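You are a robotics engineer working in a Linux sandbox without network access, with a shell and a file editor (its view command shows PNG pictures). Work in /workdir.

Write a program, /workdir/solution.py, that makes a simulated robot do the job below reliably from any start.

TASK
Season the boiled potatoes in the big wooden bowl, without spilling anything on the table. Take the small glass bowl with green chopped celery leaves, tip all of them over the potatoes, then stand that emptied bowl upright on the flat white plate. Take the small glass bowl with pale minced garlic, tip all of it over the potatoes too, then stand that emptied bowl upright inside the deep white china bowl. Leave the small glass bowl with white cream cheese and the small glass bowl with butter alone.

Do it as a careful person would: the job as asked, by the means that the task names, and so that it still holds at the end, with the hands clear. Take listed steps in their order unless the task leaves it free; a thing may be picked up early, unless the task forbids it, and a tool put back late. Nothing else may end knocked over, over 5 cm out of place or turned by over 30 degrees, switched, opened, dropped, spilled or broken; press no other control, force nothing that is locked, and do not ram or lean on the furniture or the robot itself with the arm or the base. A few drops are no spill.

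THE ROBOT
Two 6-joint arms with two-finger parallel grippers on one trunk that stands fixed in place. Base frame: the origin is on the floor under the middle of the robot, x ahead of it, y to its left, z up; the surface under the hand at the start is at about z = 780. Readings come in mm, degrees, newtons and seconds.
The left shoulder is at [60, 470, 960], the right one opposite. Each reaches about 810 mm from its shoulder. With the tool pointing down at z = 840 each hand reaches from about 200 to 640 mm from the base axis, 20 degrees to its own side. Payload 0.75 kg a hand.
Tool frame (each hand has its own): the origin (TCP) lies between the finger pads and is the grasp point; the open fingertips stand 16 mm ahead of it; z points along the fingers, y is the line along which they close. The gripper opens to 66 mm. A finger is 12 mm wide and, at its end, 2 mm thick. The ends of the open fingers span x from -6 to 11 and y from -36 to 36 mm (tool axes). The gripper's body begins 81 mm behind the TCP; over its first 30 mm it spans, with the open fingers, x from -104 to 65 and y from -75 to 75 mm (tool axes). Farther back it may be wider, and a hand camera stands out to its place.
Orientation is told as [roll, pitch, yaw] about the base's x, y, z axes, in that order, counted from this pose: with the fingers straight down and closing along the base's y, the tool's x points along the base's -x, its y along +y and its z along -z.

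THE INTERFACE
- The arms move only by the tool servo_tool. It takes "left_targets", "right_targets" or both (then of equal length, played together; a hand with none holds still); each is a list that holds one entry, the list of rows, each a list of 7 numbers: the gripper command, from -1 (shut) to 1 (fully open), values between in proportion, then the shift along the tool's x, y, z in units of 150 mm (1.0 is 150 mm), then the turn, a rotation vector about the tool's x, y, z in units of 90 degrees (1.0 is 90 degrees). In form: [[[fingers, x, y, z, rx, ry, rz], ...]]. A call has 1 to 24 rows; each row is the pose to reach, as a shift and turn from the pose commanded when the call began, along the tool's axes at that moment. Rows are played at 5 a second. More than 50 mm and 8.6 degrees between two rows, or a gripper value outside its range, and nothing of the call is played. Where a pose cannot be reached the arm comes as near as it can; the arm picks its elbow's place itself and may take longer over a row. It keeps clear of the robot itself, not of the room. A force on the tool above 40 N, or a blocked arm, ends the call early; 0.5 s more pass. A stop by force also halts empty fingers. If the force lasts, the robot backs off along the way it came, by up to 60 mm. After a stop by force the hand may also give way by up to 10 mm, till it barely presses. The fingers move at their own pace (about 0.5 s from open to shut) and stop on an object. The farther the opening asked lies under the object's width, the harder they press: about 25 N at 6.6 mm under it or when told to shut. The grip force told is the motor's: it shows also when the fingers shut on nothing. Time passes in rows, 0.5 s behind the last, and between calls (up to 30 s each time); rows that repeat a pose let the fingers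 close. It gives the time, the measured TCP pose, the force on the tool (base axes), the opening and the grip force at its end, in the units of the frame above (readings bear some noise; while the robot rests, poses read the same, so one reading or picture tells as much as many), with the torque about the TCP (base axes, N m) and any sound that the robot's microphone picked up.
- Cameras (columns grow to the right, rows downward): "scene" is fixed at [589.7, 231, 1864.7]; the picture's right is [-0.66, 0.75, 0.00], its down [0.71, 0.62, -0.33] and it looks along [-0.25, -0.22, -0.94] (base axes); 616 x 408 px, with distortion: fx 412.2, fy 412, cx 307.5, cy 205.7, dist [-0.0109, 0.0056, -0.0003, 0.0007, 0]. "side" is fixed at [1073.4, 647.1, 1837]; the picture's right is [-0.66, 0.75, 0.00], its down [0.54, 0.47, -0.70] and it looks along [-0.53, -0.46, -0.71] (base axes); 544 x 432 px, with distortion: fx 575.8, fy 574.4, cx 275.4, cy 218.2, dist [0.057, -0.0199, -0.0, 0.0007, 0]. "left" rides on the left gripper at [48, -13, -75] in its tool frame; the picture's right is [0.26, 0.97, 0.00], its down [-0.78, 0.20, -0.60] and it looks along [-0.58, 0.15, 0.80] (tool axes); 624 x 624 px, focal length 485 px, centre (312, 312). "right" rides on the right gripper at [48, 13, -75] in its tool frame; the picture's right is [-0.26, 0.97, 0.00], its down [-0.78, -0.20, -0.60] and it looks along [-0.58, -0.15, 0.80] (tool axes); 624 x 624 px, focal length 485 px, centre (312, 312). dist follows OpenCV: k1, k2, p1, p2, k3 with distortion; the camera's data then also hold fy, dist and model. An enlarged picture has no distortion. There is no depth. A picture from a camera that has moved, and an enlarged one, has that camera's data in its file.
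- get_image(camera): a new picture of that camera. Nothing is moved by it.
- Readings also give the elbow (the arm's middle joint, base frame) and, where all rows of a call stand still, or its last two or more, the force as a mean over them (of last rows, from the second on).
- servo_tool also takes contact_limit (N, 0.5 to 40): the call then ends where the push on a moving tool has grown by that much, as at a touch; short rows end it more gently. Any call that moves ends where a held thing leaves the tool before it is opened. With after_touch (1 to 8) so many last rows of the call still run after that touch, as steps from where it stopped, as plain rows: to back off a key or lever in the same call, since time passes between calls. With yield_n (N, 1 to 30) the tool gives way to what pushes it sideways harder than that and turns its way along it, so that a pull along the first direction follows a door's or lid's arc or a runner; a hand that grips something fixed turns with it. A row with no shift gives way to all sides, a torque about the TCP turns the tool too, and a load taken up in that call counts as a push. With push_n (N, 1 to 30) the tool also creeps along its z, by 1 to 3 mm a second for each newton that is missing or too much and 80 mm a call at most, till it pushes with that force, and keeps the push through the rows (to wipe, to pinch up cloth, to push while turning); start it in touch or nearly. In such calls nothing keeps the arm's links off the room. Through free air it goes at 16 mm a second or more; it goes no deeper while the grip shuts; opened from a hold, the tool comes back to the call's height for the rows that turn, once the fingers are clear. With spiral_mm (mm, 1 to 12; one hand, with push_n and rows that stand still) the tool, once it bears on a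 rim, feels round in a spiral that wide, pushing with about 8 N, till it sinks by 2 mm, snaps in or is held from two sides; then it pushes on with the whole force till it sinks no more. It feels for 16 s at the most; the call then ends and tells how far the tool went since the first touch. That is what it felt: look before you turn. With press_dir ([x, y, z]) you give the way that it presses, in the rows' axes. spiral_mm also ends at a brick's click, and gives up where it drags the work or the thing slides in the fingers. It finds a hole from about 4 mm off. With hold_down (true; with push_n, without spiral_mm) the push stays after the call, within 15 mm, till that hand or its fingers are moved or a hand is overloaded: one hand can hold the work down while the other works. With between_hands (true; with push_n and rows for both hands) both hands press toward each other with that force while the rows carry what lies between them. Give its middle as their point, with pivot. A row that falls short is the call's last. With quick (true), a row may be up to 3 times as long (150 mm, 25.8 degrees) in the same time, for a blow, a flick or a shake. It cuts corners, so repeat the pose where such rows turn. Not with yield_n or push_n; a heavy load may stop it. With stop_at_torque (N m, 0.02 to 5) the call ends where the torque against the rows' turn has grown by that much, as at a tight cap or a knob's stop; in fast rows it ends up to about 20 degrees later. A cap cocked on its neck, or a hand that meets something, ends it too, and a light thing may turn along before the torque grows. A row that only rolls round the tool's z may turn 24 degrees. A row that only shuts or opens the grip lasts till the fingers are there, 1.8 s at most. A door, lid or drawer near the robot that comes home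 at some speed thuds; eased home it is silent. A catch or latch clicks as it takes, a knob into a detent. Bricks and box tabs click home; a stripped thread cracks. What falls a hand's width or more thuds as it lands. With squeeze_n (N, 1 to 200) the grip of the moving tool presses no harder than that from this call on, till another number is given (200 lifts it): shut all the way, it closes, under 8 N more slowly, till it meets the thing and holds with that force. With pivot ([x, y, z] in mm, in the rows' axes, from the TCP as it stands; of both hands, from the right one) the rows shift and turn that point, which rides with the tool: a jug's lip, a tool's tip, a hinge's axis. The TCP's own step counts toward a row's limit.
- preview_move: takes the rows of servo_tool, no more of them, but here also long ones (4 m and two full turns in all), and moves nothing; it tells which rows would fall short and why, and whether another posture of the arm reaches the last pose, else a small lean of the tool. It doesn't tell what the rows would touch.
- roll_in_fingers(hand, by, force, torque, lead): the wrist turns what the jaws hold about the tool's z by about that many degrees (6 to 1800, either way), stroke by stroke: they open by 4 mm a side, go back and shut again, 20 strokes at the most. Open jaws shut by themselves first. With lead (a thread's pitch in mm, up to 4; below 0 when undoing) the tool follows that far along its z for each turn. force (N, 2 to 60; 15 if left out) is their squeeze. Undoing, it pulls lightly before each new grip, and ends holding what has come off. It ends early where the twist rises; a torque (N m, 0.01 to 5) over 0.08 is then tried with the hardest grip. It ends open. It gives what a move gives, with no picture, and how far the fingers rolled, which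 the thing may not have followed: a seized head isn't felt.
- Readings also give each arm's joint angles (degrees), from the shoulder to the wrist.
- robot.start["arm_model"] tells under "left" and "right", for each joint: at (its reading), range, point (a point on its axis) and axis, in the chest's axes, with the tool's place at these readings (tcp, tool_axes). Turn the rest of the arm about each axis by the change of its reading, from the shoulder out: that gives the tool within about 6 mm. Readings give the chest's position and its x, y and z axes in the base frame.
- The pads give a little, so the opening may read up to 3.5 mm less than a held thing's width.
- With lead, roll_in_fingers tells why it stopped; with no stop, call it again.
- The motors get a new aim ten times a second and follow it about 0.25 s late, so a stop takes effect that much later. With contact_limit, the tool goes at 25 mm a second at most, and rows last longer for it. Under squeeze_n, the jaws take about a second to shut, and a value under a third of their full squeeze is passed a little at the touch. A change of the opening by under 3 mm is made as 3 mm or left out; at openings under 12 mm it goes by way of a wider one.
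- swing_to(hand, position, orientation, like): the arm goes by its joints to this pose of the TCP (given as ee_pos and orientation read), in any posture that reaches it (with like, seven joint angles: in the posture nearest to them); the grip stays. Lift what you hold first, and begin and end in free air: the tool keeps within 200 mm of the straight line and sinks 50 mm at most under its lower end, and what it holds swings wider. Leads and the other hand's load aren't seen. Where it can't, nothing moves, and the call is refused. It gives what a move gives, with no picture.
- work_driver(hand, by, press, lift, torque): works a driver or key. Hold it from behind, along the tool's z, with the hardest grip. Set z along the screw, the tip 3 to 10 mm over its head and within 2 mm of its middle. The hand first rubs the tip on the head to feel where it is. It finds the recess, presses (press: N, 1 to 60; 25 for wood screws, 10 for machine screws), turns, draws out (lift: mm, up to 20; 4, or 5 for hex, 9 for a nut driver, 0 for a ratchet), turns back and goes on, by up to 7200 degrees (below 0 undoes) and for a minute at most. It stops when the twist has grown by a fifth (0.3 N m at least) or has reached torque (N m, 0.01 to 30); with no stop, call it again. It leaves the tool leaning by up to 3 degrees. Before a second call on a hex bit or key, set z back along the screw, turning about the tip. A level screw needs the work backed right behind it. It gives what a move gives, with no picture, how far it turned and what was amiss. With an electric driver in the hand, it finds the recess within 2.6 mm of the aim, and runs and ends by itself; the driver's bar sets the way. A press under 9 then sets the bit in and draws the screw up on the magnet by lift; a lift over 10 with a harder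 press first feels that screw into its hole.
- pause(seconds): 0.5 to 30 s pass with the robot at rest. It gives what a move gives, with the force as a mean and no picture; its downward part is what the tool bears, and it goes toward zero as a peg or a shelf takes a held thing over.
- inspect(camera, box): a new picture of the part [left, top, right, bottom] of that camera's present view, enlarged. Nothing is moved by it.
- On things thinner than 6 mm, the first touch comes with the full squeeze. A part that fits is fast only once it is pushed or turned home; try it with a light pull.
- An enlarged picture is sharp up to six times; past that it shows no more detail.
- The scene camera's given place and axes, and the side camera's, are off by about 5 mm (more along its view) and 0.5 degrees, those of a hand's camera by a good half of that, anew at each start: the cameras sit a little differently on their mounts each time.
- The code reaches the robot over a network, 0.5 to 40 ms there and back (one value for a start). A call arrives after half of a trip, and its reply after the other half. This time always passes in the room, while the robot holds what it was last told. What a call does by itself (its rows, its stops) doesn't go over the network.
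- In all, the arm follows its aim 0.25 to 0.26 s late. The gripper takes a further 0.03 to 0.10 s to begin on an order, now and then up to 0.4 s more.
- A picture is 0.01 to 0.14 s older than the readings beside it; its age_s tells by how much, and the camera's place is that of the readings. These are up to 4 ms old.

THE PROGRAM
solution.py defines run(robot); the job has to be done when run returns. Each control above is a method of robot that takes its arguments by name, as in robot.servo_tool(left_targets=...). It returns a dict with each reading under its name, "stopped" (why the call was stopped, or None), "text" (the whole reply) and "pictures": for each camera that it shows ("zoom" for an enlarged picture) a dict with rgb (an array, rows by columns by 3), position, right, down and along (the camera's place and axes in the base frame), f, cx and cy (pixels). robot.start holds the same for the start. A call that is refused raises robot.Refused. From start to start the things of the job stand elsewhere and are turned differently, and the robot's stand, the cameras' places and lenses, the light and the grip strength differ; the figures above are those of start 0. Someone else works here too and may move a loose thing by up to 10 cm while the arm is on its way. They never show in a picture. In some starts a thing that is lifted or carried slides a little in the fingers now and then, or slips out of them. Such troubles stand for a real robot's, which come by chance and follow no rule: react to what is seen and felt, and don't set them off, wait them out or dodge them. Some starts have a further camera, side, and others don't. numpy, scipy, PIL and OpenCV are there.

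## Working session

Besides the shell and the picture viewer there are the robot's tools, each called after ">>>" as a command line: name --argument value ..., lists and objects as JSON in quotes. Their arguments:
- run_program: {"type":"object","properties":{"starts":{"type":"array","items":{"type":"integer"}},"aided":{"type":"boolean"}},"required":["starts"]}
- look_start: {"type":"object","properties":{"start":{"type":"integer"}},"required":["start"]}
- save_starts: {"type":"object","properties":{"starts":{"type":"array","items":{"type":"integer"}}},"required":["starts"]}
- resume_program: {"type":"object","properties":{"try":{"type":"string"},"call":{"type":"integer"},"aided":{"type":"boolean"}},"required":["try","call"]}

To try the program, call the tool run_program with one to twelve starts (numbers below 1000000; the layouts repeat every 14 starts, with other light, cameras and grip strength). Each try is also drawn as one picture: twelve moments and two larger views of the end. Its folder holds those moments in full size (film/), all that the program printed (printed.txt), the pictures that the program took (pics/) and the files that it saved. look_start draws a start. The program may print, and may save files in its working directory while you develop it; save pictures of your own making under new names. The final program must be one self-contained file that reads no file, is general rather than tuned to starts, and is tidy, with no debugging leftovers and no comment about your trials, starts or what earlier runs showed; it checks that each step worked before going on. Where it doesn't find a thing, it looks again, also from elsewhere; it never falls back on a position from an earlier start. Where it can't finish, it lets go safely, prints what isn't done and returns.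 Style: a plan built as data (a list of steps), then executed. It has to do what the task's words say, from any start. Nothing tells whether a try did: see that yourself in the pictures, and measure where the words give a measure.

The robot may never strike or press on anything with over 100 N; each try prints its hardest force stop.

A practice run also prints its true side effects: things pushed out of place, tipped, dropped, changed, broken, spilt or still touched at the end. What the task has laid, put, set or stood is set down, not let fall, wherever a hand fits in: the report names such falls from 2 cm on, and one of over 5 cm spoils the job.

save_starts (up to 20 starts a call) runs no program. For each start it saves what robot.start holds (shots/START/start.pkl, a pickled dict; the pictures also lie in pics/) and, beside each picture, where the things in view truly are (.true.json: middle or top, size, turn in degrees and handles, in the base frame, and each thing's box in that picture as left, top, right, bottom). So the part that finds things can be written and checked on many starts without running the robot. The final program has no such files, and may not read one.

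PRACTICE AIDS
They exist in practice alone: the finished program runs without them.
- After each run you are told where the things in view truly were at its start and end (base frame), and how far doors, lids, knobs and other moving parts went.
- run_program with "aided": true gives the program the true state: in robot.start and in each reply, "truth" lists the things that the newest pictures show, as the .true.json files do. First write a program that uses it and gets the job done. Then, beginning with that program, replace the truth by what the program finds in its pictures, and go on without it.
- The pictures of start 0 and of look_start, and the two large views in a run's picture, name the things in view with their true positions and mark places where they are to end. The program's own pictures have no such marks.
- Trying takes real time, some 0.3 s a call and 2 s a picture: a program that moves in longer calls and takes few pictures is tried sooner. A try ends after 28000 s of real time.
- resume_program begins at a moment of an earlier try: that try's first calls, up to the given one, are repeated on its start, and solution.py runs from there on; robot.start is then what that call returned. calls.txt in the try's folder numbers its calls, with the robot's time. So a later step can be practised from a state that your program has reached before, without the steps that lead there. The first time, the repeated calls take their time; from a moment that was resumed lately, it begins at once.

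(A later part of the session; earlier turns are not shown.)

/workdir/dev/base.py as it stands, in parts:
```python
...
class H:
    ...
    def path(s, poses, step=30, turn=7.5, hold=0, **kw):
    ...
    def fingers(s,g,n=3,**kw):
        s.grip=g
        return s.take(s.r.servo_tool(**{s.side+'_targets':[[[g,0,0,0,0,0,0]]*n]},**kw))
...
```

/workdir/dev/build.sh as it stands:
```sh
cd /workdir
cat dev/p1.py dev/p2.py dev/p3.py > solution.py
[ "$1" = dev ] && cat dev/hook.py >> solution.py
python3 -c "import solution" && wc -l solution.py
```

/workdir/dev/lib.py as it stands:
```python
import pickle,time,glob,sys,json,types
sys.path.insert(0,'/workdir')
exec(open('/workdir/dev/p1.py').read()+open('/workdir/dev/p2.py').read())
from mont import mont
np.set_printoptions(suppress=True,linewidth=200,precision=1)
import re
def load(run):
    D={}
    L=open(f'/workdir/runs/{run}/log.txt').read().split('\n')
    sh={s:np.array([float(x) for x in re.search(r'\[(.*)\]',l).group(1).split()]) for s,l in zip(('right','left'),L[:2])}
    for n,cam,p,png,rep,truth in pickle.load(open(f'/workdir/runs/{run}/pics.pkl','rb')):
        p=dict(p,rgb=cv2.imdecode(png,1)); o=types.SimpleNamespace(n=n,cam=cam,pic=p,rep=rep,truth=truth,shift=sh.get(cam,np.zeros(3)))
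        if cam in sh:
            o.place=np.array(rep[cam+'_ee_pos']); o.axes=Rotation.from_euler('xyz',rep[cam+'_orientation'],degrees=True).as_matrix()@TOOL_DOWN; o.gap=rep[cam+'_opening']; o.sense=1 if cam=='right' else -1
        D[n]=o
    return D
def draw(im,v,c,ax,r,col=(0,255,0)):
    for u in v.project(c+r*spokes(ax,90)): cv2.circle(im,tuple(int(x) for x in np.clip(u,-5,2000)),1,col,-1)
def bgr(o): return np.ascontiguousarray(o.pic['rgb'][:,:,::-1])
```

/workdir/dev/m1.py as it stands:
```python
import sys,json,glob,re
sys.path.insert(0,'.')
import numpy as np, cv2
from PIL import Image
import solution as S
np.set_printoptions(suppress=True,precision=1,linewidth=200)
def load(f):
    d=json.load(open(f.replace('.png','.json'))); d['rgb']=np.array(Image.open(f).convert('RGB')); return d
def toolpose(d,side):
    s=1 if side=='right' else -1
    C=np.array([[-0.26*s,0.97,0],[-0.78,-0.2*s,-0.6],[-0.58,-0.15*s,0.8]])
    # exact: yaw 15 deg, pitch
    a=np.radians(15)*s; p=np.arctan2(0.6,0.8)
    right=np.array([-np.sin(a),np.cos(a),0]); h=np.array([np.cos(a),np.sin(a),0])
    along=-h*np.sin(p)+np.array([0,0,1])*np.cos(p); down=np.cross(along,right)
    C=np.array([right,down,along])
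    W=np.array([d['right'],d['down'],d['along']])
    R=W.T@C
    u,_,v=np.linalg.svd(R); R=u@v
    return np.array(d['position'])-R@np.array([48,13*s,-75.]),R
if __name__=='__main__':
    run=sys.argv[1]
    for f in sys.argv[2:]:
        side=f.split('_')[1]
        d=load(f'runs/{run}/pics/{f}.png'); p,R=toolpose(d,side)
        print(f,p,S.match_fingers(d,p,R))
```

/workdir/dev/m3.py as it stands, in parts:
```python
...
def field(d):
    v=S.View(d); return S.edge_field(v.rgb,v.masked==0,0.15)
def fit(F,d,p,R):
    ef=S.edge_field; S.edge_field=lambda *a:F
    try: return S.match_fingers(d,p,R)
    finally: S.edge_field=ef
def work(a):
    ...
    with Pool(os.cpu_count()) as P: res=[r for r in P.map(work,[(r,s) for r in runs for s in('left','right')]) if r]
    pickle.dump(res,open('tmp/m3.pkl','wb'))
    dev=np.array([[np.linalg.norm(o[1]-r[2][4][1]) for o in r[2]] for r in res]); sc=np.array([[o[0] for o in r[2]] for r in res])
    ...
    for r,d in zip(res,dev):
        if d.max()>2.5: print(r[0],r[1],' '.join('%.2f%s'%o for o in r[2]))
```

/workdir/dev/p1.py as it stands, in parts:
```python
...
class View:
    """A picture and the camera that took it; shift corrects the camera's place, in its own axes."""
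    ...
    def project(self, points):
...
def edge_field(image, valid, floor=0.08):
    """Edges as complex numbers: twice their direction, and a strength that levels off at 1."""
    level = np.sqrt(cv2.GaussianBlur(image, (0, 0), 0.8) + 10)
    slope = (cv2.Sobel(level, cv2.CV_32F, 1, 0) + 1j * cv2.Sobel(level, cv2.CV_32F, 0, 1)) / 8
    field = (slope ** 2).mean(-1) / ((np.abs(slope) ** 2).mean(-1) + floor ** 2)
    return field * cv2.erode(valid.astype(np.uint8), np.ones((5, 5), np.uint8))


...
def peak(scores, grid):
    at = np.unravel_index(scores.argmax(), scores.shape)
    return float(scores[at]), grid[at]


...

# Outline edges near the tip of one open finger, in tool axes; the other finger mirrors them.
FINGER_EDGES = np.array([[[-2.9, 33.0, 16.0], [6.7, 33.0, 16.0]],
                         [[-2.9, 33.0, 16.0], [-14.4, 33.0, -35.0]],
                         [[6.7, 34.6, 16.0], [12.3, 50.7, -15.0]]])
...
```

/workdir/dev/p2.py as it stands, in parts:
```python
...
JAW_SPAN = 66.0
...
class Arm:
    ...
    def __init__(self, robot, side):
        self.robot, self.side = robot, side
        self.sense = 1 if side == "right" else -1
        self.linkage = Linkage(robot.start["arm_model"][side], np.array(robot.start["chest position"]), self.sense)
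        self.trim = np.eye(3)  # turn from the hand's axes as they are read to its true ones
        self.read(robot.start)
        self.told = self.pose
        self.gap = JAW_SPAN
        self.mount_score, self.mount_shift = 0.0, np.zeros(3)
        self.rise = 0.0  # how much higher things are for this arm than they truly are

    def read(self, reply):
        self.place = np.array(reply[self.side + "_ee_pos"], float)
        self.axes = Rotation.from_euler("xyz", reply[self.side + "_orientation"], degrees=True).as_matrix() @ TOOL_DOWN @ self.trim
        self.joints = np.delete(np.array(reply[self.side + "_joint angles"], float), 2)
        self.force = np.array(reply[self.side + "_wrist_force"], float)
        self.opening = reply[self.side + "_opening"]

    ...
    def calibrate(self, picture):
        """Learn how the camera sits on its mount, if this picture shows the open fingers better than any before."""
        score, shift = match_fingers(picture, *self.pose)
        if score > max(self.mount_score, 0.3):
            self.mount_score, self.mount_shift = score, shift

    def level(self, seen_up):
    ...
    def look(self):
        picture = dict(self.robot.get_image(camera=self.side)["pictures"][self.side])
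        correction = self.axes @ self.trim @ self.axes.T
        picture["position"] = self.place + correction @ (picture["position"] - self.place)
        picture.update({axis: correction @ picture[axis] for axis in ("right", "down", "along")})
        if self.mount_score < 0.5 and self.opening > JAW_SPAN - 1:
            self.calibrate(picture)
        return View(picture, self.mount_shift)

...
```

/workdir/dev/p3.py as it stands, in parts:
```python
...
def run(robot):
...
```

View /workdir/tmp/a.png

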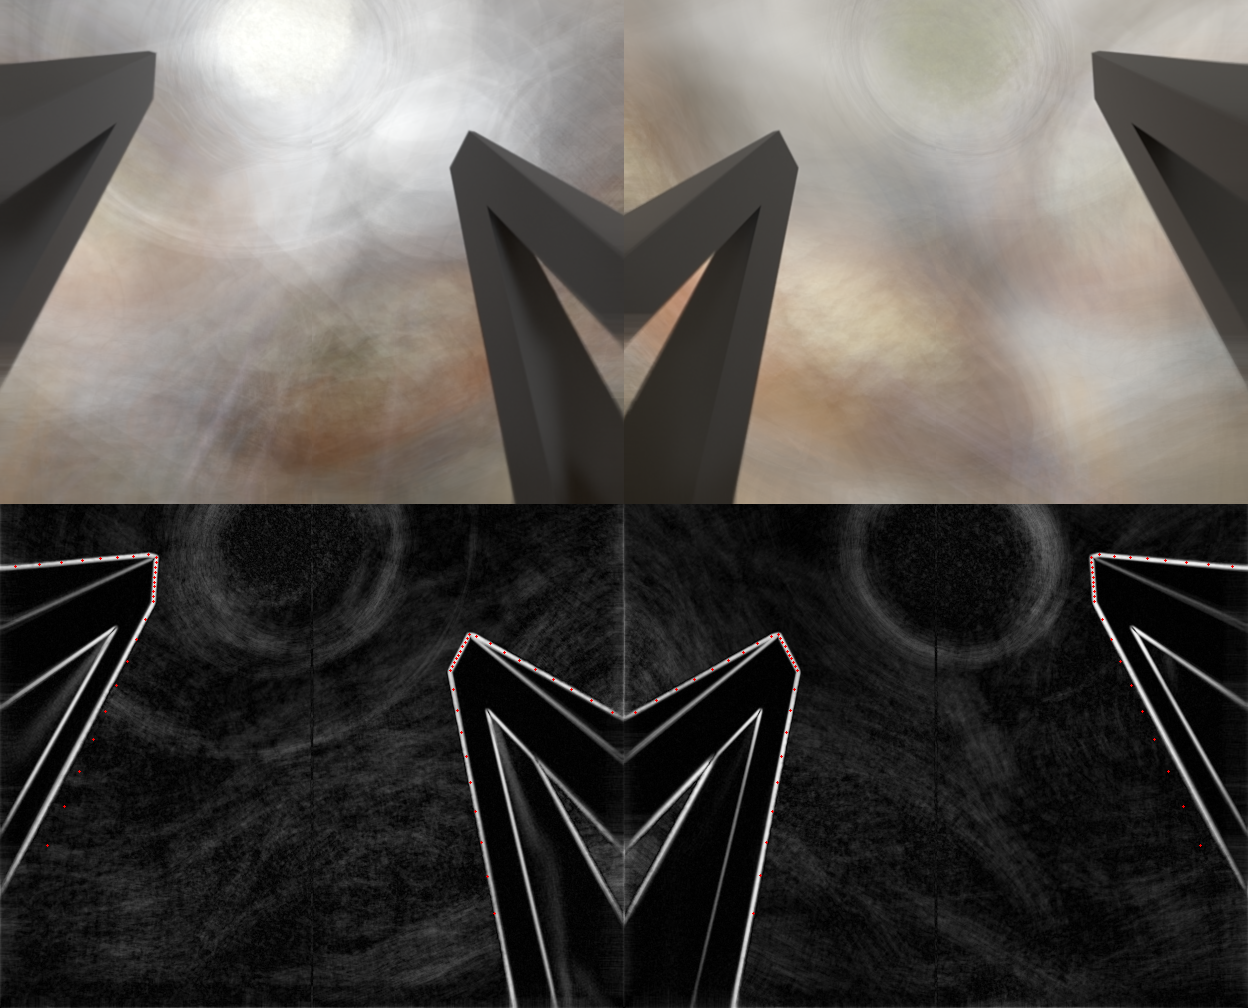

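```bash
cd /workdir && cat > dev/m5.py <<'E'
import sys,os,pickle; sys.path.insert(0,'dev')
from m3 import *
from scipy.optimize import minimize
from scipy.ndimage import map_coordinates
V={}
for side in('left','right'):
    d=load(f'runs/094_start127/pics/000_{side}.png'); p,R=toolpose(d,side); d['f']=485; V[side]=(S.View(d),p,R,np.load(f'tmp/meanF_{side}.npy'))
v,p,R,F=V['left']
def ray(u):
    d=np.array([(u[0]+.5-312)/485,(u[1]+120+.5-312)/485,1])@v.axes
    return (v.place-p)@R,d@R
M=np.array([1,-1,1])
def tri(near,far):
    o,a=ray(near[0]);_,b=ray(near[1]); n=np.cross(a*M,b*M); o=o*M
    out=[]
    for u in far:
        c,d=ray(u); out.append(c+d*((o-c)@n)/(d@n))
    return np.array(out)
E={'low':tri([(153,98),(0,385)],[(450,167),(500,430)]),'holetop':tri([(116,124),(0,203)],[(487,205),(580,299)]),'holelow':tri([(116,124),(0,330)],[(487,205),(530,400)]),
   'tip':S.FINGER_EDGES[0],'top':S.FINGER_EDGES[2]}
def score(e,detail=False):
    s=[]
    for side,(v,p,R,F) in V.items():
        for m in (1,M):
            t=np.linspace(.08,.92,40)[:,None]; uv=v.project(p+((e[0]*(1-t)+e[1]*t)*m)@R.T); run=uv[-1]-uv[0]
            A=(-F*np.exp(-2j*np.arctan2(run[1],run[0]))).real
            s.append(map_coordinates(A,uv.T[::-1],order=1,mode='nearest').mean())
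            if detail: print('   ',side,uv[[0,-1]].round().tolist(),round(s[-1],2))
    return np.mean(s)
for k,e in E.items():
    r=minimize(lambda x:-score(e+np.c_[x.reshape(2,2),[0,0]] if k!='tip' else e+np.c_[[0,0],x.reshape(2,2)])+0.002*(x**2).sum(),np.zeros(4),method='Powell',options=dict(xtol=.02,ftol=1e-3,direc=np.eye(4)*.2))
    e2=e+(np.c_[r.x.reshape(2,2),[0,0]] if k!='tip' else np.c_[[0,0],r.x.reshape(2,2)])
    print(k,e.round(1).tolist(),round(score(e),2),'->',e2.round(1).tolist(),round(score(e2.round(1),True),2))
E
time python3 dev/m5.py
```

```text
    left [[453.0, 305.0], [494.0, 520.0]] 0.75
    left [[144.0, 235.0], [32.0, 448.0]] 0.84
    right [[479.0, 235.0], [591.0, 448.0]] 0.86
    right [[170.0, 305.0], [129.0, 520.0]] 0.89
low [[-2.7, 32.7, 15.2], [-21.8, 38.4, -34.0]] 0.8 -> [[-3.3, 32.9, 15.2], [-20.8, 37.8, -34.0]] 0.84
    left [[495.0, 334.0], [572.0, 412.0]] 0.67
    left [[107.0, 249.0], [27.0, 304.0]] 0.79
    right [[516.0, 249.0], [596.0, 304.0]] 0.74
    right [[128.0, 334.0], [51.0, 412.0]] 0.78
holetop [[1.0, 34.3, -2.5], [6.7, 37.0, -29.6]] 0.65 -> [[0.4, 35.1, -2.5], [6.2, 37.6, -29.6]] 0.74
    left [[490.0, 339.0], [527.0, 500.0]] 0.78
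    left [[109.0, 256.0], [17.0, 417.0]] 0.81
    right [[514.0, 256.0], [606.0, 417.0]] 0.76
    right [[133.0, 339.0], [96.0, 500.0]] 0.52
holelow [[0.7, 34.6, -2.0], [-12.0, 38.3, -34.1]] 0.66 -> [[0.3, 34.8, -2.0], [-11.6, 38.3, -34.1]] 0.72
    left [[452.0, 283.0], [467.0, 253.0]] 0.88
    left [[153.0, 213.0], [156.0, 176.0]] 0.9
    right [[470.0, 213.0], [467.0, 176.0]] 0.87
    right [[171.0, 283.0], [156.0, 253.0]] 0.84
tip [[-2.9, 33.0, 16.0], [6.7, 33.0, 16.0]] 0.87 -> [[-2.9, 33.1, 16.3], [6.7, 33.0, 16.2]] 0.87
    left [[486.0, 257.0], [617.0, 332.0]] 0.82
    left [[137.0, 171.0], [-19.0, 185.0]] 0.81
    right [[486.0, 171.0], [642.0, 185.0]] 0.87
    right [[137.0, 257.0], [6.0, 332.0]] 0.73
top [[6.7, 34.6, 16.0], [12.3, 50.7, -15.0]] 0.8 -> [[6.7, 34.6, 16.0], [12.3, 50.6, -15.0]] 0.81
real	0m9.488s
user	0m7.183s
sys	0m2.387s
```

```bash
cd /workdir && python3 - <<'E'
import re
s=open('dev/p1.py').read()
a=s.index('# Outline edges near the tip of one open finger')
s=s[:a]+'''# Edges of one open finger in tool axes: its tip, its two flanks and its recess. The other finger mirrors them.
FINGER_EDGES = np.array([[[-2.9, 33.0, 16.0], [6.7, 33.0, 16.0]],
                         [[-3.3, 32.9, 15.2], [-20.8, 37.8, -34.0]],
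                         [[6.7, 34.6, 16.0], [11.7, 48.9, -11.6]],
                         [[0.4, 35.1, -2.5], [6.2, 37.6, -29.6]],
                         [[0.3, 34.8, -2.0], [-11.6, 38.3, -34.1]]])


def match_fingers(view, field, place, axes):
    """Score and shift of a hand's camera on its mount, from where an edge field shows the open fingers."""
    edges = np.concatenate([FINGER_EDGES, FINGER_EDGES * [1, -1, 1]])
    t = np.linspace(0.06, 0.94, 16)[:, None]
    seen = (place + (edges[:, None, 0] * (1 - t) + edges[:, None, 1] * t) @ axes.T - view.place) @ view.axes.T

    def pixels(shifts):
        d = seen - shifts[..., None, None, :]
        return d[..., :2] / d[..., 2:] * view.focal + view.centre - 0.5

    runs = np.diff(pixels(np.zeros(3))[:, [0, -1]], axis=1)[:, 0]
    aligned = [(-field * np.exp(-2j * np.arctan2(run[1], run[0]))).real for run in runs]
    score, shift = 0.0, np.zeros(3)
    for blur, ticks in ((2.5, np.linspace(-9, 9, 27)), (1.0, np.linspace(-1.0, 1.0, 13))):
        shifts = shift + np.stack(np.meshgrid(ticks, ticks, 1.7 * ticks), -1).reshape(-1, 3)
        uv = np.clip(np.rint(pixels(shifts)).astype(int), 0, view.size - 1)
        scores = [cv2.GaussianBlur(m, (0, 0), blur)[uv[:, k, :, 1], uv[:, k, :, 0]].mean(-1) for k, m in enumerate(aligned)]
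        score, shift = peak(np.mean(scores, 0), shifts)
    return score, shift

'''
open('dev/p1.py','w').write(s)
s=open('dev/p2.py').read()
s=s.replace("""        self.mount_score, self.mount_shift = 0.0, np.zeros(3)
""","""        self.mount_shift, self.edge_fields = np.zeros(3), []
""")
s=s.replace('''        """Learn how the camera sits on its mount, if this picture shows the open fingers better than any before."""
        score, shift = match_fingers(picture, *self.pose)
        if score > max(self.mount_score, 0.3):
            self.mount_score, self.mount_shift = score, shift
''','''        """Learn how the camera sits on its mount from all pictures of the open fingers; their backgrounds cancel out."""
        view = View(picture)
        self.edge_fields.append(edge_field(view.rgb, view.masked == 0, 0.1))
        score, shift = match_fingers(view, np.mean(self.edge_fields, 0), *self.pose)
        if score > 0.3:
            self.mount_shift = shift
''')
s=s.replace("if self.mount_score < 0.5 and self.opening > JAW_SPAN - 1:","if self.opening > JAW_SPAN - 1:")
open('dev/p2.py','w').write(s)
s=open('dev/m3.py').read()
s=s.replace("S.edge_field(v.rgb,v.masked==0,0.15)","S.edge_field(v.rgb,v.masked==0,0.1)")
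s=s.replace("""    ef=S.edge_field; S.edge_field=lambda *a:F
    try: return S.match_fingers(d,p,R)
    finally: S.edge_field=ef""","    return S.match_fingers(S.View(d),F,p,R)")
s=s.replace("tmp/m3.pkl","tmp/m3b.pkl").replace("d.max()>2.5","d.max()>1.5")
open('dev/m3.py','w').write(s)
E
sh dev/build.sh; time python3 dev/m3.py; python3 - <<'E'
import pickle,numpy as np
np.set_printoptions(suppress=True,precision=2)
a=pickle.load(open('/workdir/tmp/m3.pkl','rb'));b=pickle.load(open('/workdir/tmp/m3b.pkl','rb'))
d=np.array([y[2][4][1]-x[2][4][1] for x,y in zip(a,b)])
for s in('left','right'):
    m=np.array([x[1]==s for x in a]); print(s,np.median(d[m],0),np.percentile(abs(d[m]),[90,100],axis=0))
E
```

```text
1141 solution.py
120
dev pct50/90/max
[[ 0.   0.1  0.2  0.   0. ]
 [ 0.3  0.3  0.4  0.3  0. ]
 [ 0.6  1.  15.4  0.6  0. ]]
score min/med
[[58. 60. 33. 61. 42.]
 [68. 70. 75. 69. 72.]
 [76. 78. 81. 76. 77.]]
shift mean/std/min/max [-0.1  0.6  1.3] [1.9 1.7 3.7] [-5.4 -3.8 -6.8] [ 4.2  4.3 14.7]
runs/094_start127 left 0.62[-5.4 -1.7  4.7] 0.68[-5.4 -1.7  4.4] 0.33[9.3 2.2 2.6] 0.65[-5.4 -1.7  4.7] 0.42[-5.4 -1.7  4.7]
left [ 0.03 -0.01  0.01] [[0.17 0.17 0.47]
 [1.23 0.78 3.77]]
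right [-0.01  0.04 -0.12] [[0.17 0.16 0.41]
 [0.29 0.35 0.69]]
real	2m45.777s
user	4m33.270s
sys	0m49.222s
```

```bash
cd /workdir && sh dev/build.sh && cp solution.py dev/final_097.py && python3 dev/specks.py $(cd runs; ls -d 094_*)
```

```text
1141 solution.py
094_start124 []
094_start125 []
094_start126 []
094_start127 []
094_start128 []
094_start129 []
094_start130 []
094_start131 []
094_start132 []
094_start133 [([-84.0, -342.0], 0.09)]
094_start134 []
094_start135 []
```

>>> run_program --starts '[136,137,138,139,140,141,142,143,144,145,146,147]'

```text
start 136: the program ran to its end; ended at 168 s after 103 calls; force stops 0; side effects: none; picture: runs/097_start136/film.png
truly, at the start (base frame, mm): small glass bowl middle [600.0, -230.0, 801.0], turned -90.0 degrees; wooden bowl middle [580.0, 0.0, 822.0], turned -90.0 degrees; side plate middle [426.0, -287.0, 790.0], turned -102.0 degrees; small glass bowl middle [584.0, 313.0, 801.0], turned 74.0 degrees; serving dish middle [417.0, 321.0, 814.0], turned 1.0 degrees; serving spoon middle [484.0, -4.0, 845.0], turned -134.0 degrees; potato piece middle [507.0, 11.0, 798.0], turned -89.0 degrees; potato piece middle [531.0, -3.0, 815.0], turned -97.0 degrees; potato piece middle [570.0, 45.0, 814.0], turned -86.0 degrees; potato piece middle [522.0, -20.0, 798.0], turned -93.0 degrees; potato piece middle [552.0, 24.0, 797.0], turned -91.0 degrees; potato piece middle [563.0, 0.0, 811.0], turned -85.0 degrees; potato piece middle [601.0, 69.0, 803.0], turned -92.0 degrees; potato piece middle [584.0, 22.0, 809.0], turned -97.0 degrees
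truly, at the end (base frame, mm): small glass bowl middle [421.0, -289.0, 807.0], turned -70.0 degrees; wooden bowl middle [580.0, 0.0, 822.0], turned -90.0 degrees; side plate middle [426.0, -287.0, 790.0], turned -102.0 degrees; small glass bowl middle [423.0, 320.0, 809.0], turned 79.0 degrees; serving dish middle [415.0, 323.0, 814.0], turned 3.0 degrees; teaspoon middle [670.0, 700.0, 787.0], turned -78.0 degrees; dish cloth middle [651.0, -701.0, 769.0], its own corners [[484.0, -573.0, 769.0], [521.0, -858.0, 769.0], [809.0, -825.0, 769.0], [771.0, -540.0, 770.0]], 100% lying open
Both bowls are emptied over the potatoes and stand in their places.

start 137: the program ran to its end; ended at 169 s after 100 calls; force stops 0; side effects: none; picture: runs/097_start137/film.png
truly, at the start (base frame, mm): small glass bowl middle [600.0, -180.0, 801.0], turned -90.0 degrees; wooden bowl middle [580.0, 50.0, 822.0], turned -90.0 degrees; side plate middle [445.0, -190.0, 790.0], turned -90.0 degrees; small glass bowl middle [590.0, 359.0, 801.0], turned -176.0 degrees; serving dish middle [428.0, 317.0, 814.0], turned -56.0 degrees; serving spoon middle [484.0, 46.0, 845.0], turned -134.0 degrees; potato piece middle [507.0, 61.0, 798.0], turned -89.0 degrees; potato piece middle [537.0, -10.0, 800.0], turned -90.0 degrees; potato piece middle [523.0, 30.0, 798.0], turned -93.0 degrees; potato piece middle [531.0, 47.0, 815.0], turned -97.0 degrees; potato piece middle [521.0, 75.0, 795.0], turned -89.0 degrees; potato piece middle [554.0, -25.0, 801.0], turned -92.0 degrees; potato piece middle [559.0, 10.0, 814.0], turned -89.0 degrees; potato piece middle [544.0, 12.0, 794.0], turned -98.0 degrees; potato piece middle [548.0, 28.0, 794.0], turned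 -89.0 degrees; potato piece middle [570.0, 95.0, 814.0], turned -86.0 degrees
truly, at the end (base frame, mm): small glass bowl middle [453.0, -198.0, 807.0], turned -81.0 degrees; wooden bowl middle [580.0, 50.0, 822.0], turned -90.0 degrees; side plate middle [445.0, -190.0, 790.0], turned -90.0 degrees; small glass bowl middle [436.0, 313.0, 809.0], turned 169.0 degrees; serving dish middle [428.0, 317.0, 814.0], turned -55.0 degrees; dish cloth middle [651.0, -651.0, 769.0], its own corners [[484.0, -523.0, 769.0], [521.0, -808.0, 769.0], [809.0, -775.0, 769.0], [771.0, -490.0, 770.0]], 100% lying open
Both bowls are emptied over the potatoes and stand in their places.

start 138: the program ran to its end; ended at 169 s after 98 calls; force stops 0; side effects: none; picture: runs/097_start138/film.png
truly, at the start (base frame, mm): small glass bowl middle [550.0, -230.0, 801.0], turned -90.0 degrees; wooden bowl middle [530.0, 0.0, 822.0], turned -90.0 degrees; side plate middle [395.0, -240.0, 790.0], turned -90.0 degrees; small glass bowl middle [540.0, 230.0, 801.0], turned -90.0 degrees; serving dish middle [402.0, 280.0, 814.0], turned -88.0 degrees; serving spoon middle [434.0, -4.0, 845.0], turned -134.0 degrees; potato piece middle [487.0, -59.0, 800.0], turned -90.0 degrees; potato piece middle [457.0, 11.0, 798.0], turned -89.0 degrees; potato piece middle [481.0, -2.0, 815.0], turned -97.0 degrees; potato piece middle [473.0, -19.0, 798.0], turned -93.0 degrees; potato piece middle [504.0, -75.0, 801.0], turned -92.0 degrees; potato piece middle [509.0, -40.0, 814.0], turned -89.0 degrees; potato piece middle [494.0, -38.0, 794.0], turned -98.0 degrees; potato piece middle [471.0, 25.0, 795.0], turned -89.0 degrees; potato piece middle [531.0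, -61.0, 814.0], turned -83.0 degrees; potato piece middle [498.0, -21.0, 794.0], turned -89.0 degrees
truly, at the end (base frame, mm): small glass bowl middle [400.0, -246.0, 807.0], turned -66.0 degrees; wooden bowl middle [530.0, 0.0, 822.0], turned -90.0 degrees; side plate middle [395.0, -240.0, 790.0], turned -90.0 degrees; small glass bowl middle [395.0, 286.0, 809.0], turned -69.0 degrees; serving dish middle [395.0, 286.0, 814.0], turned -89.0 degrees; dish cloth middle [601.0, -701.0, 769.0], its own corners [[434.0, -573.0, 769.0], [471.0, -857.0, 769.0], [759.0, -825.0, 769.0], [721.0, -540.0, 770.0]], 100% lying open
truly, parts that move: salt spout flap turns from 0 (shut) to 55 (open) degrees: -0 at the start, -0 to -0 on the way, -0 at the end
Both bowls are emptied over the potatoes and stand in their places.

start 139: the program ran to its end; ended at 260 s after 149 calls; force stops 0; side effects: none; picture: runs/097_start139/film.png
truly, at the start (base frame, mm): small glass bowl middle [600.0, -180.0, 801.0], turned -90.0 degrees; wooden bowl middle [580.0, 50.0, 822.0], turned -90.0 degrees; side plate middle [425.0, -238.0, 790.0], turned -100.0 degrees; small glass bowl middle [590.0, 264.0, 801.0], turned -170.0 degrees; serving dish middle [426.0, 400.0, 814.0], turned -78.0 degrees; serving spoon middle [484.0, 46.0, 845.0], turned -134.0 degrees; potato piece middle [507.0, 61.0, 798.0], turned -89.0 degrees; potato piece middle [521.0, 75.0, 795.0], turned -89.0 degrees; potato piece middle [531.0, 47.0, 815.0], turned -97.0 degrees; potato piece middle [570.0, 95.0, 814.0], turned -86.0 degrees; potato piece middle [523.0, 30.0, 798.0], turned -93.0 degrees; potato piece middle [552.0, 74.0, 797.0], turned -91.0 degrees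; potato piece middle [537.0, -10.0, 800.0], turned -90.0 degrees; potato piece middle [563.0, 50.0, 811.0], turned -85.0 degrees; potato piece middle [554.0, -25.0, 801.0], turned -92.0 degrees; potato piece middle [559.0, 10.0, 814.0], turned -89.0 degrees
truly, at the end (base frame, mm): small glass bowl middle [424.0, -244.0, 807.0], turned -79.0 degrees; wooden bowl middle [580.0, 50.0, 822.0], turned -90.0 degrees; side plate middle [425.0, -238.0, 790.0], turned -100.0 degrees; small glass bowl middle [418.0, 399.0, 809.0], turned 174.0 degrees; serving dish middle [415.0, 408.0, 814.0], turned -75.0 degrees; dish cloth middle [651.0, -651.0, 769.0], its own corners [[484.0, -523.0, 769.0], [521.0, -808.0, 769.0], [809.0, -775.0, 769.0], [771.0, -490.0, 770.0]], 100% lying open; teaspoon middle [670.0, 750.0, 787.0], turned -78.0 degrees
Trouble: something is left in the garlic bowl.
Both bowls are emptied over the potatoes and stand in their places.

start 140: the program ran to its end; ended at 318 s after 175 calls; force stops 0; side effects: none; picture: runs/097_start140/film.png
truly, at the start (base frame, mm): small glass bowl middle [550.0, -230.0, 801.0], turned -90.0 degrees; wooden bowl middle [530.0, 0.0, 822.0], turned -90.0 degrees; side plate middle [388.0, -296.0, 790.0], turned 93.0 degrees; small glass bowl middle [541.0, 316.0, 801.0], turned -7.0 degrees; serving dish middle [371.0, 265.0, 814.0], turned 61.0 degrees; serving spoon middle [434.0, -4.0, 845.0], turned -134.0 degrees; potato piece middle [487.0, -59.0, 800.0], turned -90.0 degrees; potato piece middle [481.0, -2.0, 815.0], turned -97.0 degrees; potato piece middle [457.0, 11.0, 798.0], turned -89.0 degrees; potato piece middle [473.0, -19.0, 798.0], turned -93.0 degrees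; potato piece middle [509.0, -40.0, 814.0], turned -89.0 degrees; potato piece middle [504.0, -75.0, 801.0], turned -92.0 degrees; potato piece middle [520.0, 45.0, 814.0], turned -86.0 degrees; potato piece middle [494.0, -38.0, 794.0], turned -98.0 degrees; potato piece middle [531.0, -61.0, 814.0], turned -83.0 degrees; potato piece middle [498.0, -21.0, 794.0], turned -89.0 degrees
truly, at the end (base frame, mm): small glass bowl middle [381.0, -285.0, 807.0], turned -64.0 degrees; wooden bowl middle [530.0, 0.0, 822.0], turned -90.0 degrees; side plate middle [388.0, -296.0, 790.0], turned 93.0 degrees; small glass bowl middle [387.0, 247.0, 816.0], turned -24.0 degrees; serving dish middle [372.0, 269.0, 814.0], turned 67.0 degrees; dish cloth middle [601.0, -701.0, 769.0], its own corners [[434.0, -573.0, 769.0], [471.0, -857.0, 769.0], [759.0, -825.0, 769.0], [721.0, -540.0, 770.0]], 100% lying open
truly, parts that move: kitchen scale tare button slides from 0 (shut) to 2 (open) mm: -0 at the start, -0 to -0 on the way, -0 at the end
Trouble: the left arm was stopped: stopped in row 1 (left hand): the held thing left the tool; the commanded pose is now the measured one.
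Trouble: the glass bowl no longer shows under the hand.
Trouble: the glass bowl no longer shows under the hand.
Trouble: the glass bowl no longer shows under the hand.
Trouble: no upright glass bowl shows under the hand.
Trouble: no upright glass bowl shows under the hand.
Trouble: the fingers didn't get the glass bowl's wall.
Not done: take the garlic bowl; stand the garlic bowl in the china bowl; see that the celery bowl is still on the plate; see that the garlic bowl is still in the china bowl.

start 141: the program ran to its end; ended at 173 s after 101 calls; force stops 0; side effects: none; picture: runs/097_start141/film.png
truly, at the start (base frame, mm): small glass bowl middle [500.0, -230.0, 801.0], turned -90.0 degrees; wooden bowl middle [480.0, 0.0, 822.0], turned -90.0 degrees; side plate middle [345.0, -240.0, 790.0], turned -90.0 degrees; small glass bowl middle [490.0, 230.0, 801.0], turned -90.0 degrees; serving dish middle [330.0, 312.0, 814.0], turned -25.0 degrees; serving spoon middle [384.0, -4.0, 845.0], turned -134.0 degrees; potato piece middle [431.0, -2.0, 815.0], turned -97.0 degrees; potato piece middle [437.0, -59.0, 800.0], turned -90.0 degrees; potato piece middle [423.0, -19.0, 798.0], turned -93.0 degrees; potato piece middle [407.0, 11.0, 798.0], turned -89.0 degrees; potato piece middle [459.0, -40.0, 814.0], turned -89.0 degrees; potato piece middle [454.0, -75.0, 801.0], turned -92.0 degrees; potato piece middle [444.0, -38.0, 794.0], turned -98.0 degrees; potato piece middle [481.0, -61.0, 814.0], turned -83.0 degrees; potato piece middle [432.0, 5.0, 796.0], turned -92.0 degrees; potato piece middle [463.0, 0.0, 811.0], turned -85.0 degrees
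truly, at the end (base frame, mm): small glass bowl middle [349.0, -238.0, 807.0], turned -63.0 degrees; wooden bowl middle [480.0, 0.0, 822.0], turned -90.0 degrees; side plate middle [345.0, -240.0, 790.0], turned -90.0 degrees; small glass bowl middle [325.0, 325.0, 809.0], turned -25.0 degrees; serving dish middle [324.0, 316.0, 814.0], turned -22.0 degrees; dish cloth middle [551.0, -701.0, 769.0], its own corners [[384.0, -573.0, 769.0], [421.0, -857.0, 769.0], [709.0, -825.0, 769.0], [671.0, -540.0, 770.0]], 100% lying open
truly, parts that move: kitchen scale tare button slides from 0 (shut) to 2 (open) mm: -0 at the start, -0 to -0 on the way, -0 at the end; salt spout flap turns from 0 (shut) to 55 (open) degrees: -0 at the start, -0 to -0 on the way, -0 at the end
Both bowls are emptied over the potatoes and stand in their places.

start 142: the program ran to its end; ended at 274 s after 196 calls; force stops 0; side effects: garlic bowl tipped; garlic bowl was dropped, not set down; picture: runs/097_start142/film.png
truly, at the start (base frame, mm): small glass bowl middle [550.0, -230.0, 801.0], turned -90.0 degrees; wooden bowl middle [530.0, 0.0, 822.0], turned -90.0 degrees; side plate middle [372.0, -261.0, 790.0], turned -89.0 degrees; small glass bowl middle [543.0, 277.0, 801.0], turned -84.0 degrees; serving dish middle [358.0, 255.0, 814.0], turned 161.0 degrees; serving spoon middle [434.0, -4.0, 845.0], turned -134.0 degrees; potato piece middle [457.0, 11.0, 798.0], turned -89.0 degrees; potato piece middle [481.0, -2.0, 815.0], turned -97.0 degrees; potato piece middle [471.0, 25.0, 795.0], turned -89.0 degrees; potato piece middle [487.0, -59.0, 800.0], turned -90.0 degrees; potato piece middle [473.0, -19.0, 798.0], turned -93.0 degrees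; potato piece middle [520.0, 45.0, 814.0], turned -86.0 degrees; potato piece middle [482.0, 5.0, 796.0], turned -92.0 degrees; potato piece middle [509.0, -40.0, 814.0], turned -89.0 degrees; potato piece middle [502.0, 24.0, 797.0], turned -91.0 degrees; potato piece middle [504.0, -75.0, 801.0], turned -92.0 degrees
truly, at the end (base frame, mm): small glass bowl middle [380.0, -268.0, 807.0], turned -62.0 degrees; wooden bowl middle [531.0, 0.0, 822.0], turned -91.0 degrees; side plate middle [372.0, -261.0, 790.0], turned -90.0 degrees; small glass bowl middle [570.0, 157.0, 811.0], turned -143.0 degrees; serving dish middle [358.0, 255.0, 814.0], turned 161.0 degrees; teaspoon middle [620.0, 700.0, 787.0], turned -78.0 degrees; dish cloth middle [601.0, -701.0, 769.0], its own corners [[434.0, -573.0, 769.0], [471.0, -857.0, 769.0], [759.0, -825.0, 769.0], [721.0, -540.0, 770.0]], 100% lying open
truly, parts that move: salt spout flap turns from 0 (shut) to 55 (open) degrees: -0 at the start, -0 to -0 on the way, -0 at the end
Trouble: the left arm was stopped: stopped in row 11 (left hand): the held thing left the tool; the commanded pose is now the measured one.
Trouble: the fingers didn't get the glass bowl's wall.
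Trouble: no upright glass bowl shows under the hand.
Trouble: no upright glass bowl shows under the hand.
Trouble: no upright glass bowl shows under the hand.
Trouble: no upright glass bowl shows under the hand.
Trouble: the fingers didn't get the glass bowl's wall.
Not done: take the garlic bowl; tip the garlic over the potatoes; stand the garlic bowl in the china bowl; see that the celery bowl is still on the plate; see that the garlic bowl is still in the china bowl.

start 143: the program ran to its end; ended at 177 s after 103 calls; force stops 0; side effects: none; picture: runs/097_start143/film.png
truly, at the start (base frame, mm): small glass bowl middle [550.0, -230.0, 801.0], turned -90.0 degrees; wooden bowl middle [530.0, 0.0, 822.0], turned -90.0 degrees; side plate middle [395.0, -240.0, 790.0], turned -90.0 degrees; small glass bowl middle [545.0, 264.0, 801.0], turned 3.0 degrees; serving dish middle [366.0, 296.0, 814.0], turned -111.0 degrees; serving spoon middle [434.0, -4.0, 845.0], turned -134.0 degrees; potato piece middle [457.0, 11.0, 798.0], turned -89.0 degrees; potato piece middle [481.0, -3.0, 815.0], turned -97.0 degrees; potato piece middle [471.0, 25.0, 795.0], turned -89.0 degrees; potato piece middle [487.0, -60.0, 800.0], turned -90.0 degrees; potato piece middle [472.0, -20.0, 798.0], turned -93.0 degrees; potato piece middle [520.0, 45.0, 814.0], turned -86.0 degrees; potato piece middle [509.0, -40.0, 814.0], turned -89.0 degrees; potato piece middle [504.0, -75.0, 801.0], turned -92.0 degrees; potato piece middle [502.0, 24.0, 797.0], turned -91.0 degrees; potato piece middle [513.0, 0.0, 811.0], turned -85.0 degrees
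truly, at the end (base frame, mm): small glass bowl middle [400.0, -249.0, 807.0], turned -70.0 degrees; wooden bowl middle [530.0, 0.0, 822.0], turned -90.0 degrees; side plate middle [395.0, -240.0, 790.0], turned -90.0 degrees; small glass bowl middle [365.0, 307.0, 809.0], turned -2.0 degrees; serving dish middle [360.0, 305.0, 814.0], turned -110.0 degrees; dish cloth middle [601.0, -701.0, 769.0], its own corners [[434.0, -573.0, 769.0], [471.0, -858.0, 769.0], [759.0, -825.0, 769.0], [721.0, -540.0, 770.0]], 100% lying open; teaspoon middle [620.0, 700.0, 787.0], turned -78.0 degrees
truly, parts that move: kitchen scale tare button slides from 0 (shut) to 2 (open) mm: -0 at the start, -0 to -0 on the way, -0 at the end; salt spout flap turns from 0 (shut) to 55 (open) degrees: -0 at the start, -0 to -0 on the way, -0 at the end
Both bowls are emptied over the potatoes and stand in their places.

start 144: the program ran to its end; ended at 179 s after 100 calls; force stops 0; side effects: none; picture: runs/097_start144/film.png
truly, at the start (base frame, mm): small glass bowl middle [500.0, -230.0, 801.0], turned -90.0 degrees; wooden bowl middle [480.0, 0.0, 822.0], turned -90.0 degrees; side plate middle [345.0, -240.0, 790.0], turned -90.0 degrees; small glass bowl middle [477.0, 334.0, 801.0], turned -55.0 degrees; serving dish middle [307.0, 306.0, 814.0], turned 73.0 degrees; serving spoon middle [384.0, -4.0, 845.0], turned -134.0 degrees; potato piece middle [407.0, 11.0, 798.0], turned -89.0 degrees; potato piece middle [431.0, -3.0, 815.0], turned -97.0 degrees; potato piece middle [421.0, 25.0, 795.0], turned -89.0 degrees; potato piece middle [470.0, 45.0, 814.0], turned -86.0 degrees; potato piece middle [422.0, -20.0, 798.0], turned -93.0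 degrees; potato piece middle [452.0, 24.0, 797.0], turned -91.0 degrees; potato piece middle [463.0, 0.0, 811.0], turned -85.0 degrees; potato piece middle [437.0, -60.0, 800.0], turned -90.0 degrees; potato piece middle [459.0, -40.0, 814.0], turned -89.0 degrees; potato piece middle [484.0, 22.0, 809.0], turned -97.0 degrees
truly, at the end (base frame, mm): small glass bowl middle [349.0, -249.0, 807.0], turned -58.0 degrees; wooden bowl middle [480.0, 0.0, 822.0], turned -90.0 degrees; side plate middle [345.0, -240.0, 790.0], turned -90.0 degrees; small glass bowl middle [297.0, 304.0, 809.0], turned -6.0 degrees; serving dish middle [299.0, 304.0, 814.0], turned 70.0 degrees; teaspoon middle [570.0, 700.0, 787.0], turned -78.0 degrees; dish cloth middle [551.0, -701.0, 769.0], its own corners [[384.0, -573.0, 769.0], [421.0, -858.0, 769.0], [709.0, -825.0, 769.0], [671.0, -540.0, 770.0]], 100% lying open
truly, parts that move: salt spout flap turns from 0 (shut) to 55 (open) degrees: -0 at the start, -0 to -0 on the way, -0 at the end
Both bowls are emptied over the potatoes and stand in their places.

start 145: the program ran to its end; ended at 171 s after 100 calls; force stops 0; side effects: none; picture: runs/097_start145/film.png
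truly, at the start (base frame, mm): small glass bowl middle [500.0, -180.0, 801.0], turned -90.0 degrees; wooden bowl middle [480.0, 50.0, 822.0], turned -90.0 degrees; side plate middle [345.0, -190.0, 790.0], turned -90.0 degrees; small glass bowl middle [478.0, 346.0, 801.0], turned 94.0 degrees; serving dish middle [319.0, 395.0, 814.0], turned -16.0 degrees; serving spoon middle [384.0, 46.0, 845.0], turned -134.0 degrees; potato piece middle [437.0, -10.0, 800.0], turned -90.0 degrees; potato piece middle [431.0, 47.0, 815.0], turned -97.0 degrees; potato piece middle [459.0, 10.0, 814.0], turned -89.0 degrees; potato piece middle [423.0, 30.0, 798.0], turned -93.0 degrees; potato piece middle [454.0, -25.0, 801.0], turned -92.0 degrees; potato piece middle [407.0, 61.0, 798.0], turned -89.0 degrees; potato piece middle [444.0, 12.0, 794.0], turned -98.0 degrees; potato piece middle [481.0, -11.0, 814.0], turned -83.0 degrees; potato piece middle [489.0, -43.0, 807.0], turned -90.0 degrees; potato piece middle [463.0, 50.0, 811.0], turned -85.0 degrees
truly, at the end (base frame, mm): small glass bowl middle [360.0, -208.0, 807.0], turned -60.0 degrees; wooden bowl middle [480.0, 50.0, 822.0], turned -90.0 degrees; side plate middle [345.0, -190.0, 790.0], turned -90.0 degrees; small glass bowl middle [314.0, 401.0, 809.0], turned 81.0 degrees; serving dish middle [311.0, 394.0, 814.0], turned -16.0 degrees; dish cloth middle [551.0, -651.0, 769.0], its own corners [[384.0, -523.0, 769.0], [421.0, -808.0, 769.0], [709.0, -775.0, 769.0], [671.0, -490.0, 770.0]], 100% lying open; teaspoon middle [570.0, 750.0, 787.0], turned -78.0 degrees; kitchen scale tare button middle [679.0, 685.0, 799.0], slid to -0.0 (shut 0.0, open 2.0)
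truly, parts that move: kitchen scale tare button slides from 0 (shut) to 2 (open) mm: -0 at the start, -0 to -0 on the way, -0 at the end
Both bowls are emptied over the potatoes and stand in their places.

start 146: the program ran to its end; ended at 174 s after 104 calls; force stops 0; side effects: none; picture: runs/097_start146/film.png
truly, at the start (base frame, mm): small glass bowl middle [550.0, -180.0, 801.0], turned -90.0 degrees; wooden bowl middle [530.0, 50.0, 822.0], turned -90.0 degrees; side plate middle [395.0, -190.0, 790.0], turned -90.0 degrees; small glass bowl middle [534.0, 372.0, 801.0], turned -26.0 degrees; serving dish middle [361.0, 325.0, 814.0], turned -64.0 degrees; serving spoon middle [434.0, 46.0, 845.0], turned -134.0 degrees; potato piece middle [457.0, 61.0, 798.0], turned -89.0 degrees; potato piece middle [481.0, 47.0, 815.0], turned -97.0 degrees; potato piece middle [471.0, 75.0, 795.0], turned -89.0 degrees; potato piece middle [487.0, -10.0, 800.0], turned -90.0 degrees; potato piece middle [473.0, 30.0, 798.0], turned -93.0 degrees; potato piece middle [520.0, 95.0, 814.0], turned -86.0 degrees; potato piece middle [509.0, 10.0, 814.0], turned -89.0 degrees; potato piece middle [504.0, -25.0, 801.0], turned -92.0 degrees; potato piece middle [502.0, 74.0, 797.0], turned -91.0 degrees; potato piece middle [513.0, 50.0, 811.0], turned -85.0 degrees
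truly, at the end (base frame, mm): small glass bowl middle [389.0, -190.0, 807.0], turned -72.0 degrees; wooden bowl middle [530.0, 50.0, 822.0], turned -90.0 degrees; side plate middle [395.0, -190.0, 790.0], turned -90.0 degrees; small glass bowl middle [356.0, 321.0, 809.0], turned -57.0 degrees; serving dish middle [353.0, 329.0, 814.0], turned -65.0 degrees; dish cloth middle [601.0, -651.0, 769.0], its own corners [[434.0, -523.0, 769.0], [471.0, -808.0, 769.0], [759.0, -775.0, 769.0], [721.0, -490.0, 770.0]], 100% lying open; teaspoon middle [620.0, 750.0, 787.0], turned -78.0 degrees
Both bowls are emptied over the potatoes and stand in their places.

start 147: the program ran to its end; ended at 165 s after 98 calls; force stops 0; side effects: none; picture: runs/097_start147/film.png
truly, at the start (base frame, mm): small glass bowl middle [600.0, -230.0, 801.0], turned -90.0 degrees; wooden bowl middle [580.0, 0.0, 822.0], turned -90.0 degrees; side plate middle [445.0, -240.0, 790.0], turned -90.0 degrees; small glass bowl middle [588.0, 363.0, 801.0], turned -141.0 degrees; serving dish middle [407.0, 279.0, 814.0], turned -162.0 degrees; serving spoon middle [484.0, -4.0, 845.0], turned -134.0 degrees; potato piece middle [507.0, 11.0, 798.0], turned -89.0 degrees; potato piece middle [531.0, -2.0, 815.0], turned -97.0 degrees; potato piece middle [570.0, 45.0, 814.0], turned -86.0 degrees; potato piece middle [523.0, -19.0, 798.0], turned -93.0 degrees; potato piece middle [552.0, 24.0, 797.0], turned -91.0 degrees; potato piece middle [563.0, 0.0, 811.0], turned -85.0 degrees; potato piece middle [578.0, 42.0, 796.0], turned -89.0 degrees; potato piece middle [584.0, 22.0, 809.0], turned -97.0 degrees; potato piece middle [601.0, 69.0, 803.0], turned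 -92.0 degrees; potato piece middle [548.0, -21.0, 794.0], turned -89.0 degrees
truly, at the end (base frame, mm): small glass bowl middle [441.0, -254.0, 807.0], turned -84.0 degrees; wooden bowl middle [580.0, 0.0, 822.0], turned -90.0 degrees; side plate middle [445.0, -240.0, 790.0], turned -90.0 degrees; small glass bowl middle [423.0, 284.0, 811.0], turned -173.0 degrees; serving dish middle [411.0, 283.0, 814.0], turned -159.0 degrees; teaspoon middle [670.0, 700.0, 787.0], turned -78.0 degrees; dish cloth middle [651.0, -701.0, 769.0], its own corners [[484.0, -573.0, 769.0], [521.0, -857.0, 769.0], [809.0, -825.0, 769.0], [771.0, -540.0, 770.0]], 100% lying open
Both bowls are emptied over the potatoes and stand in their places.
```

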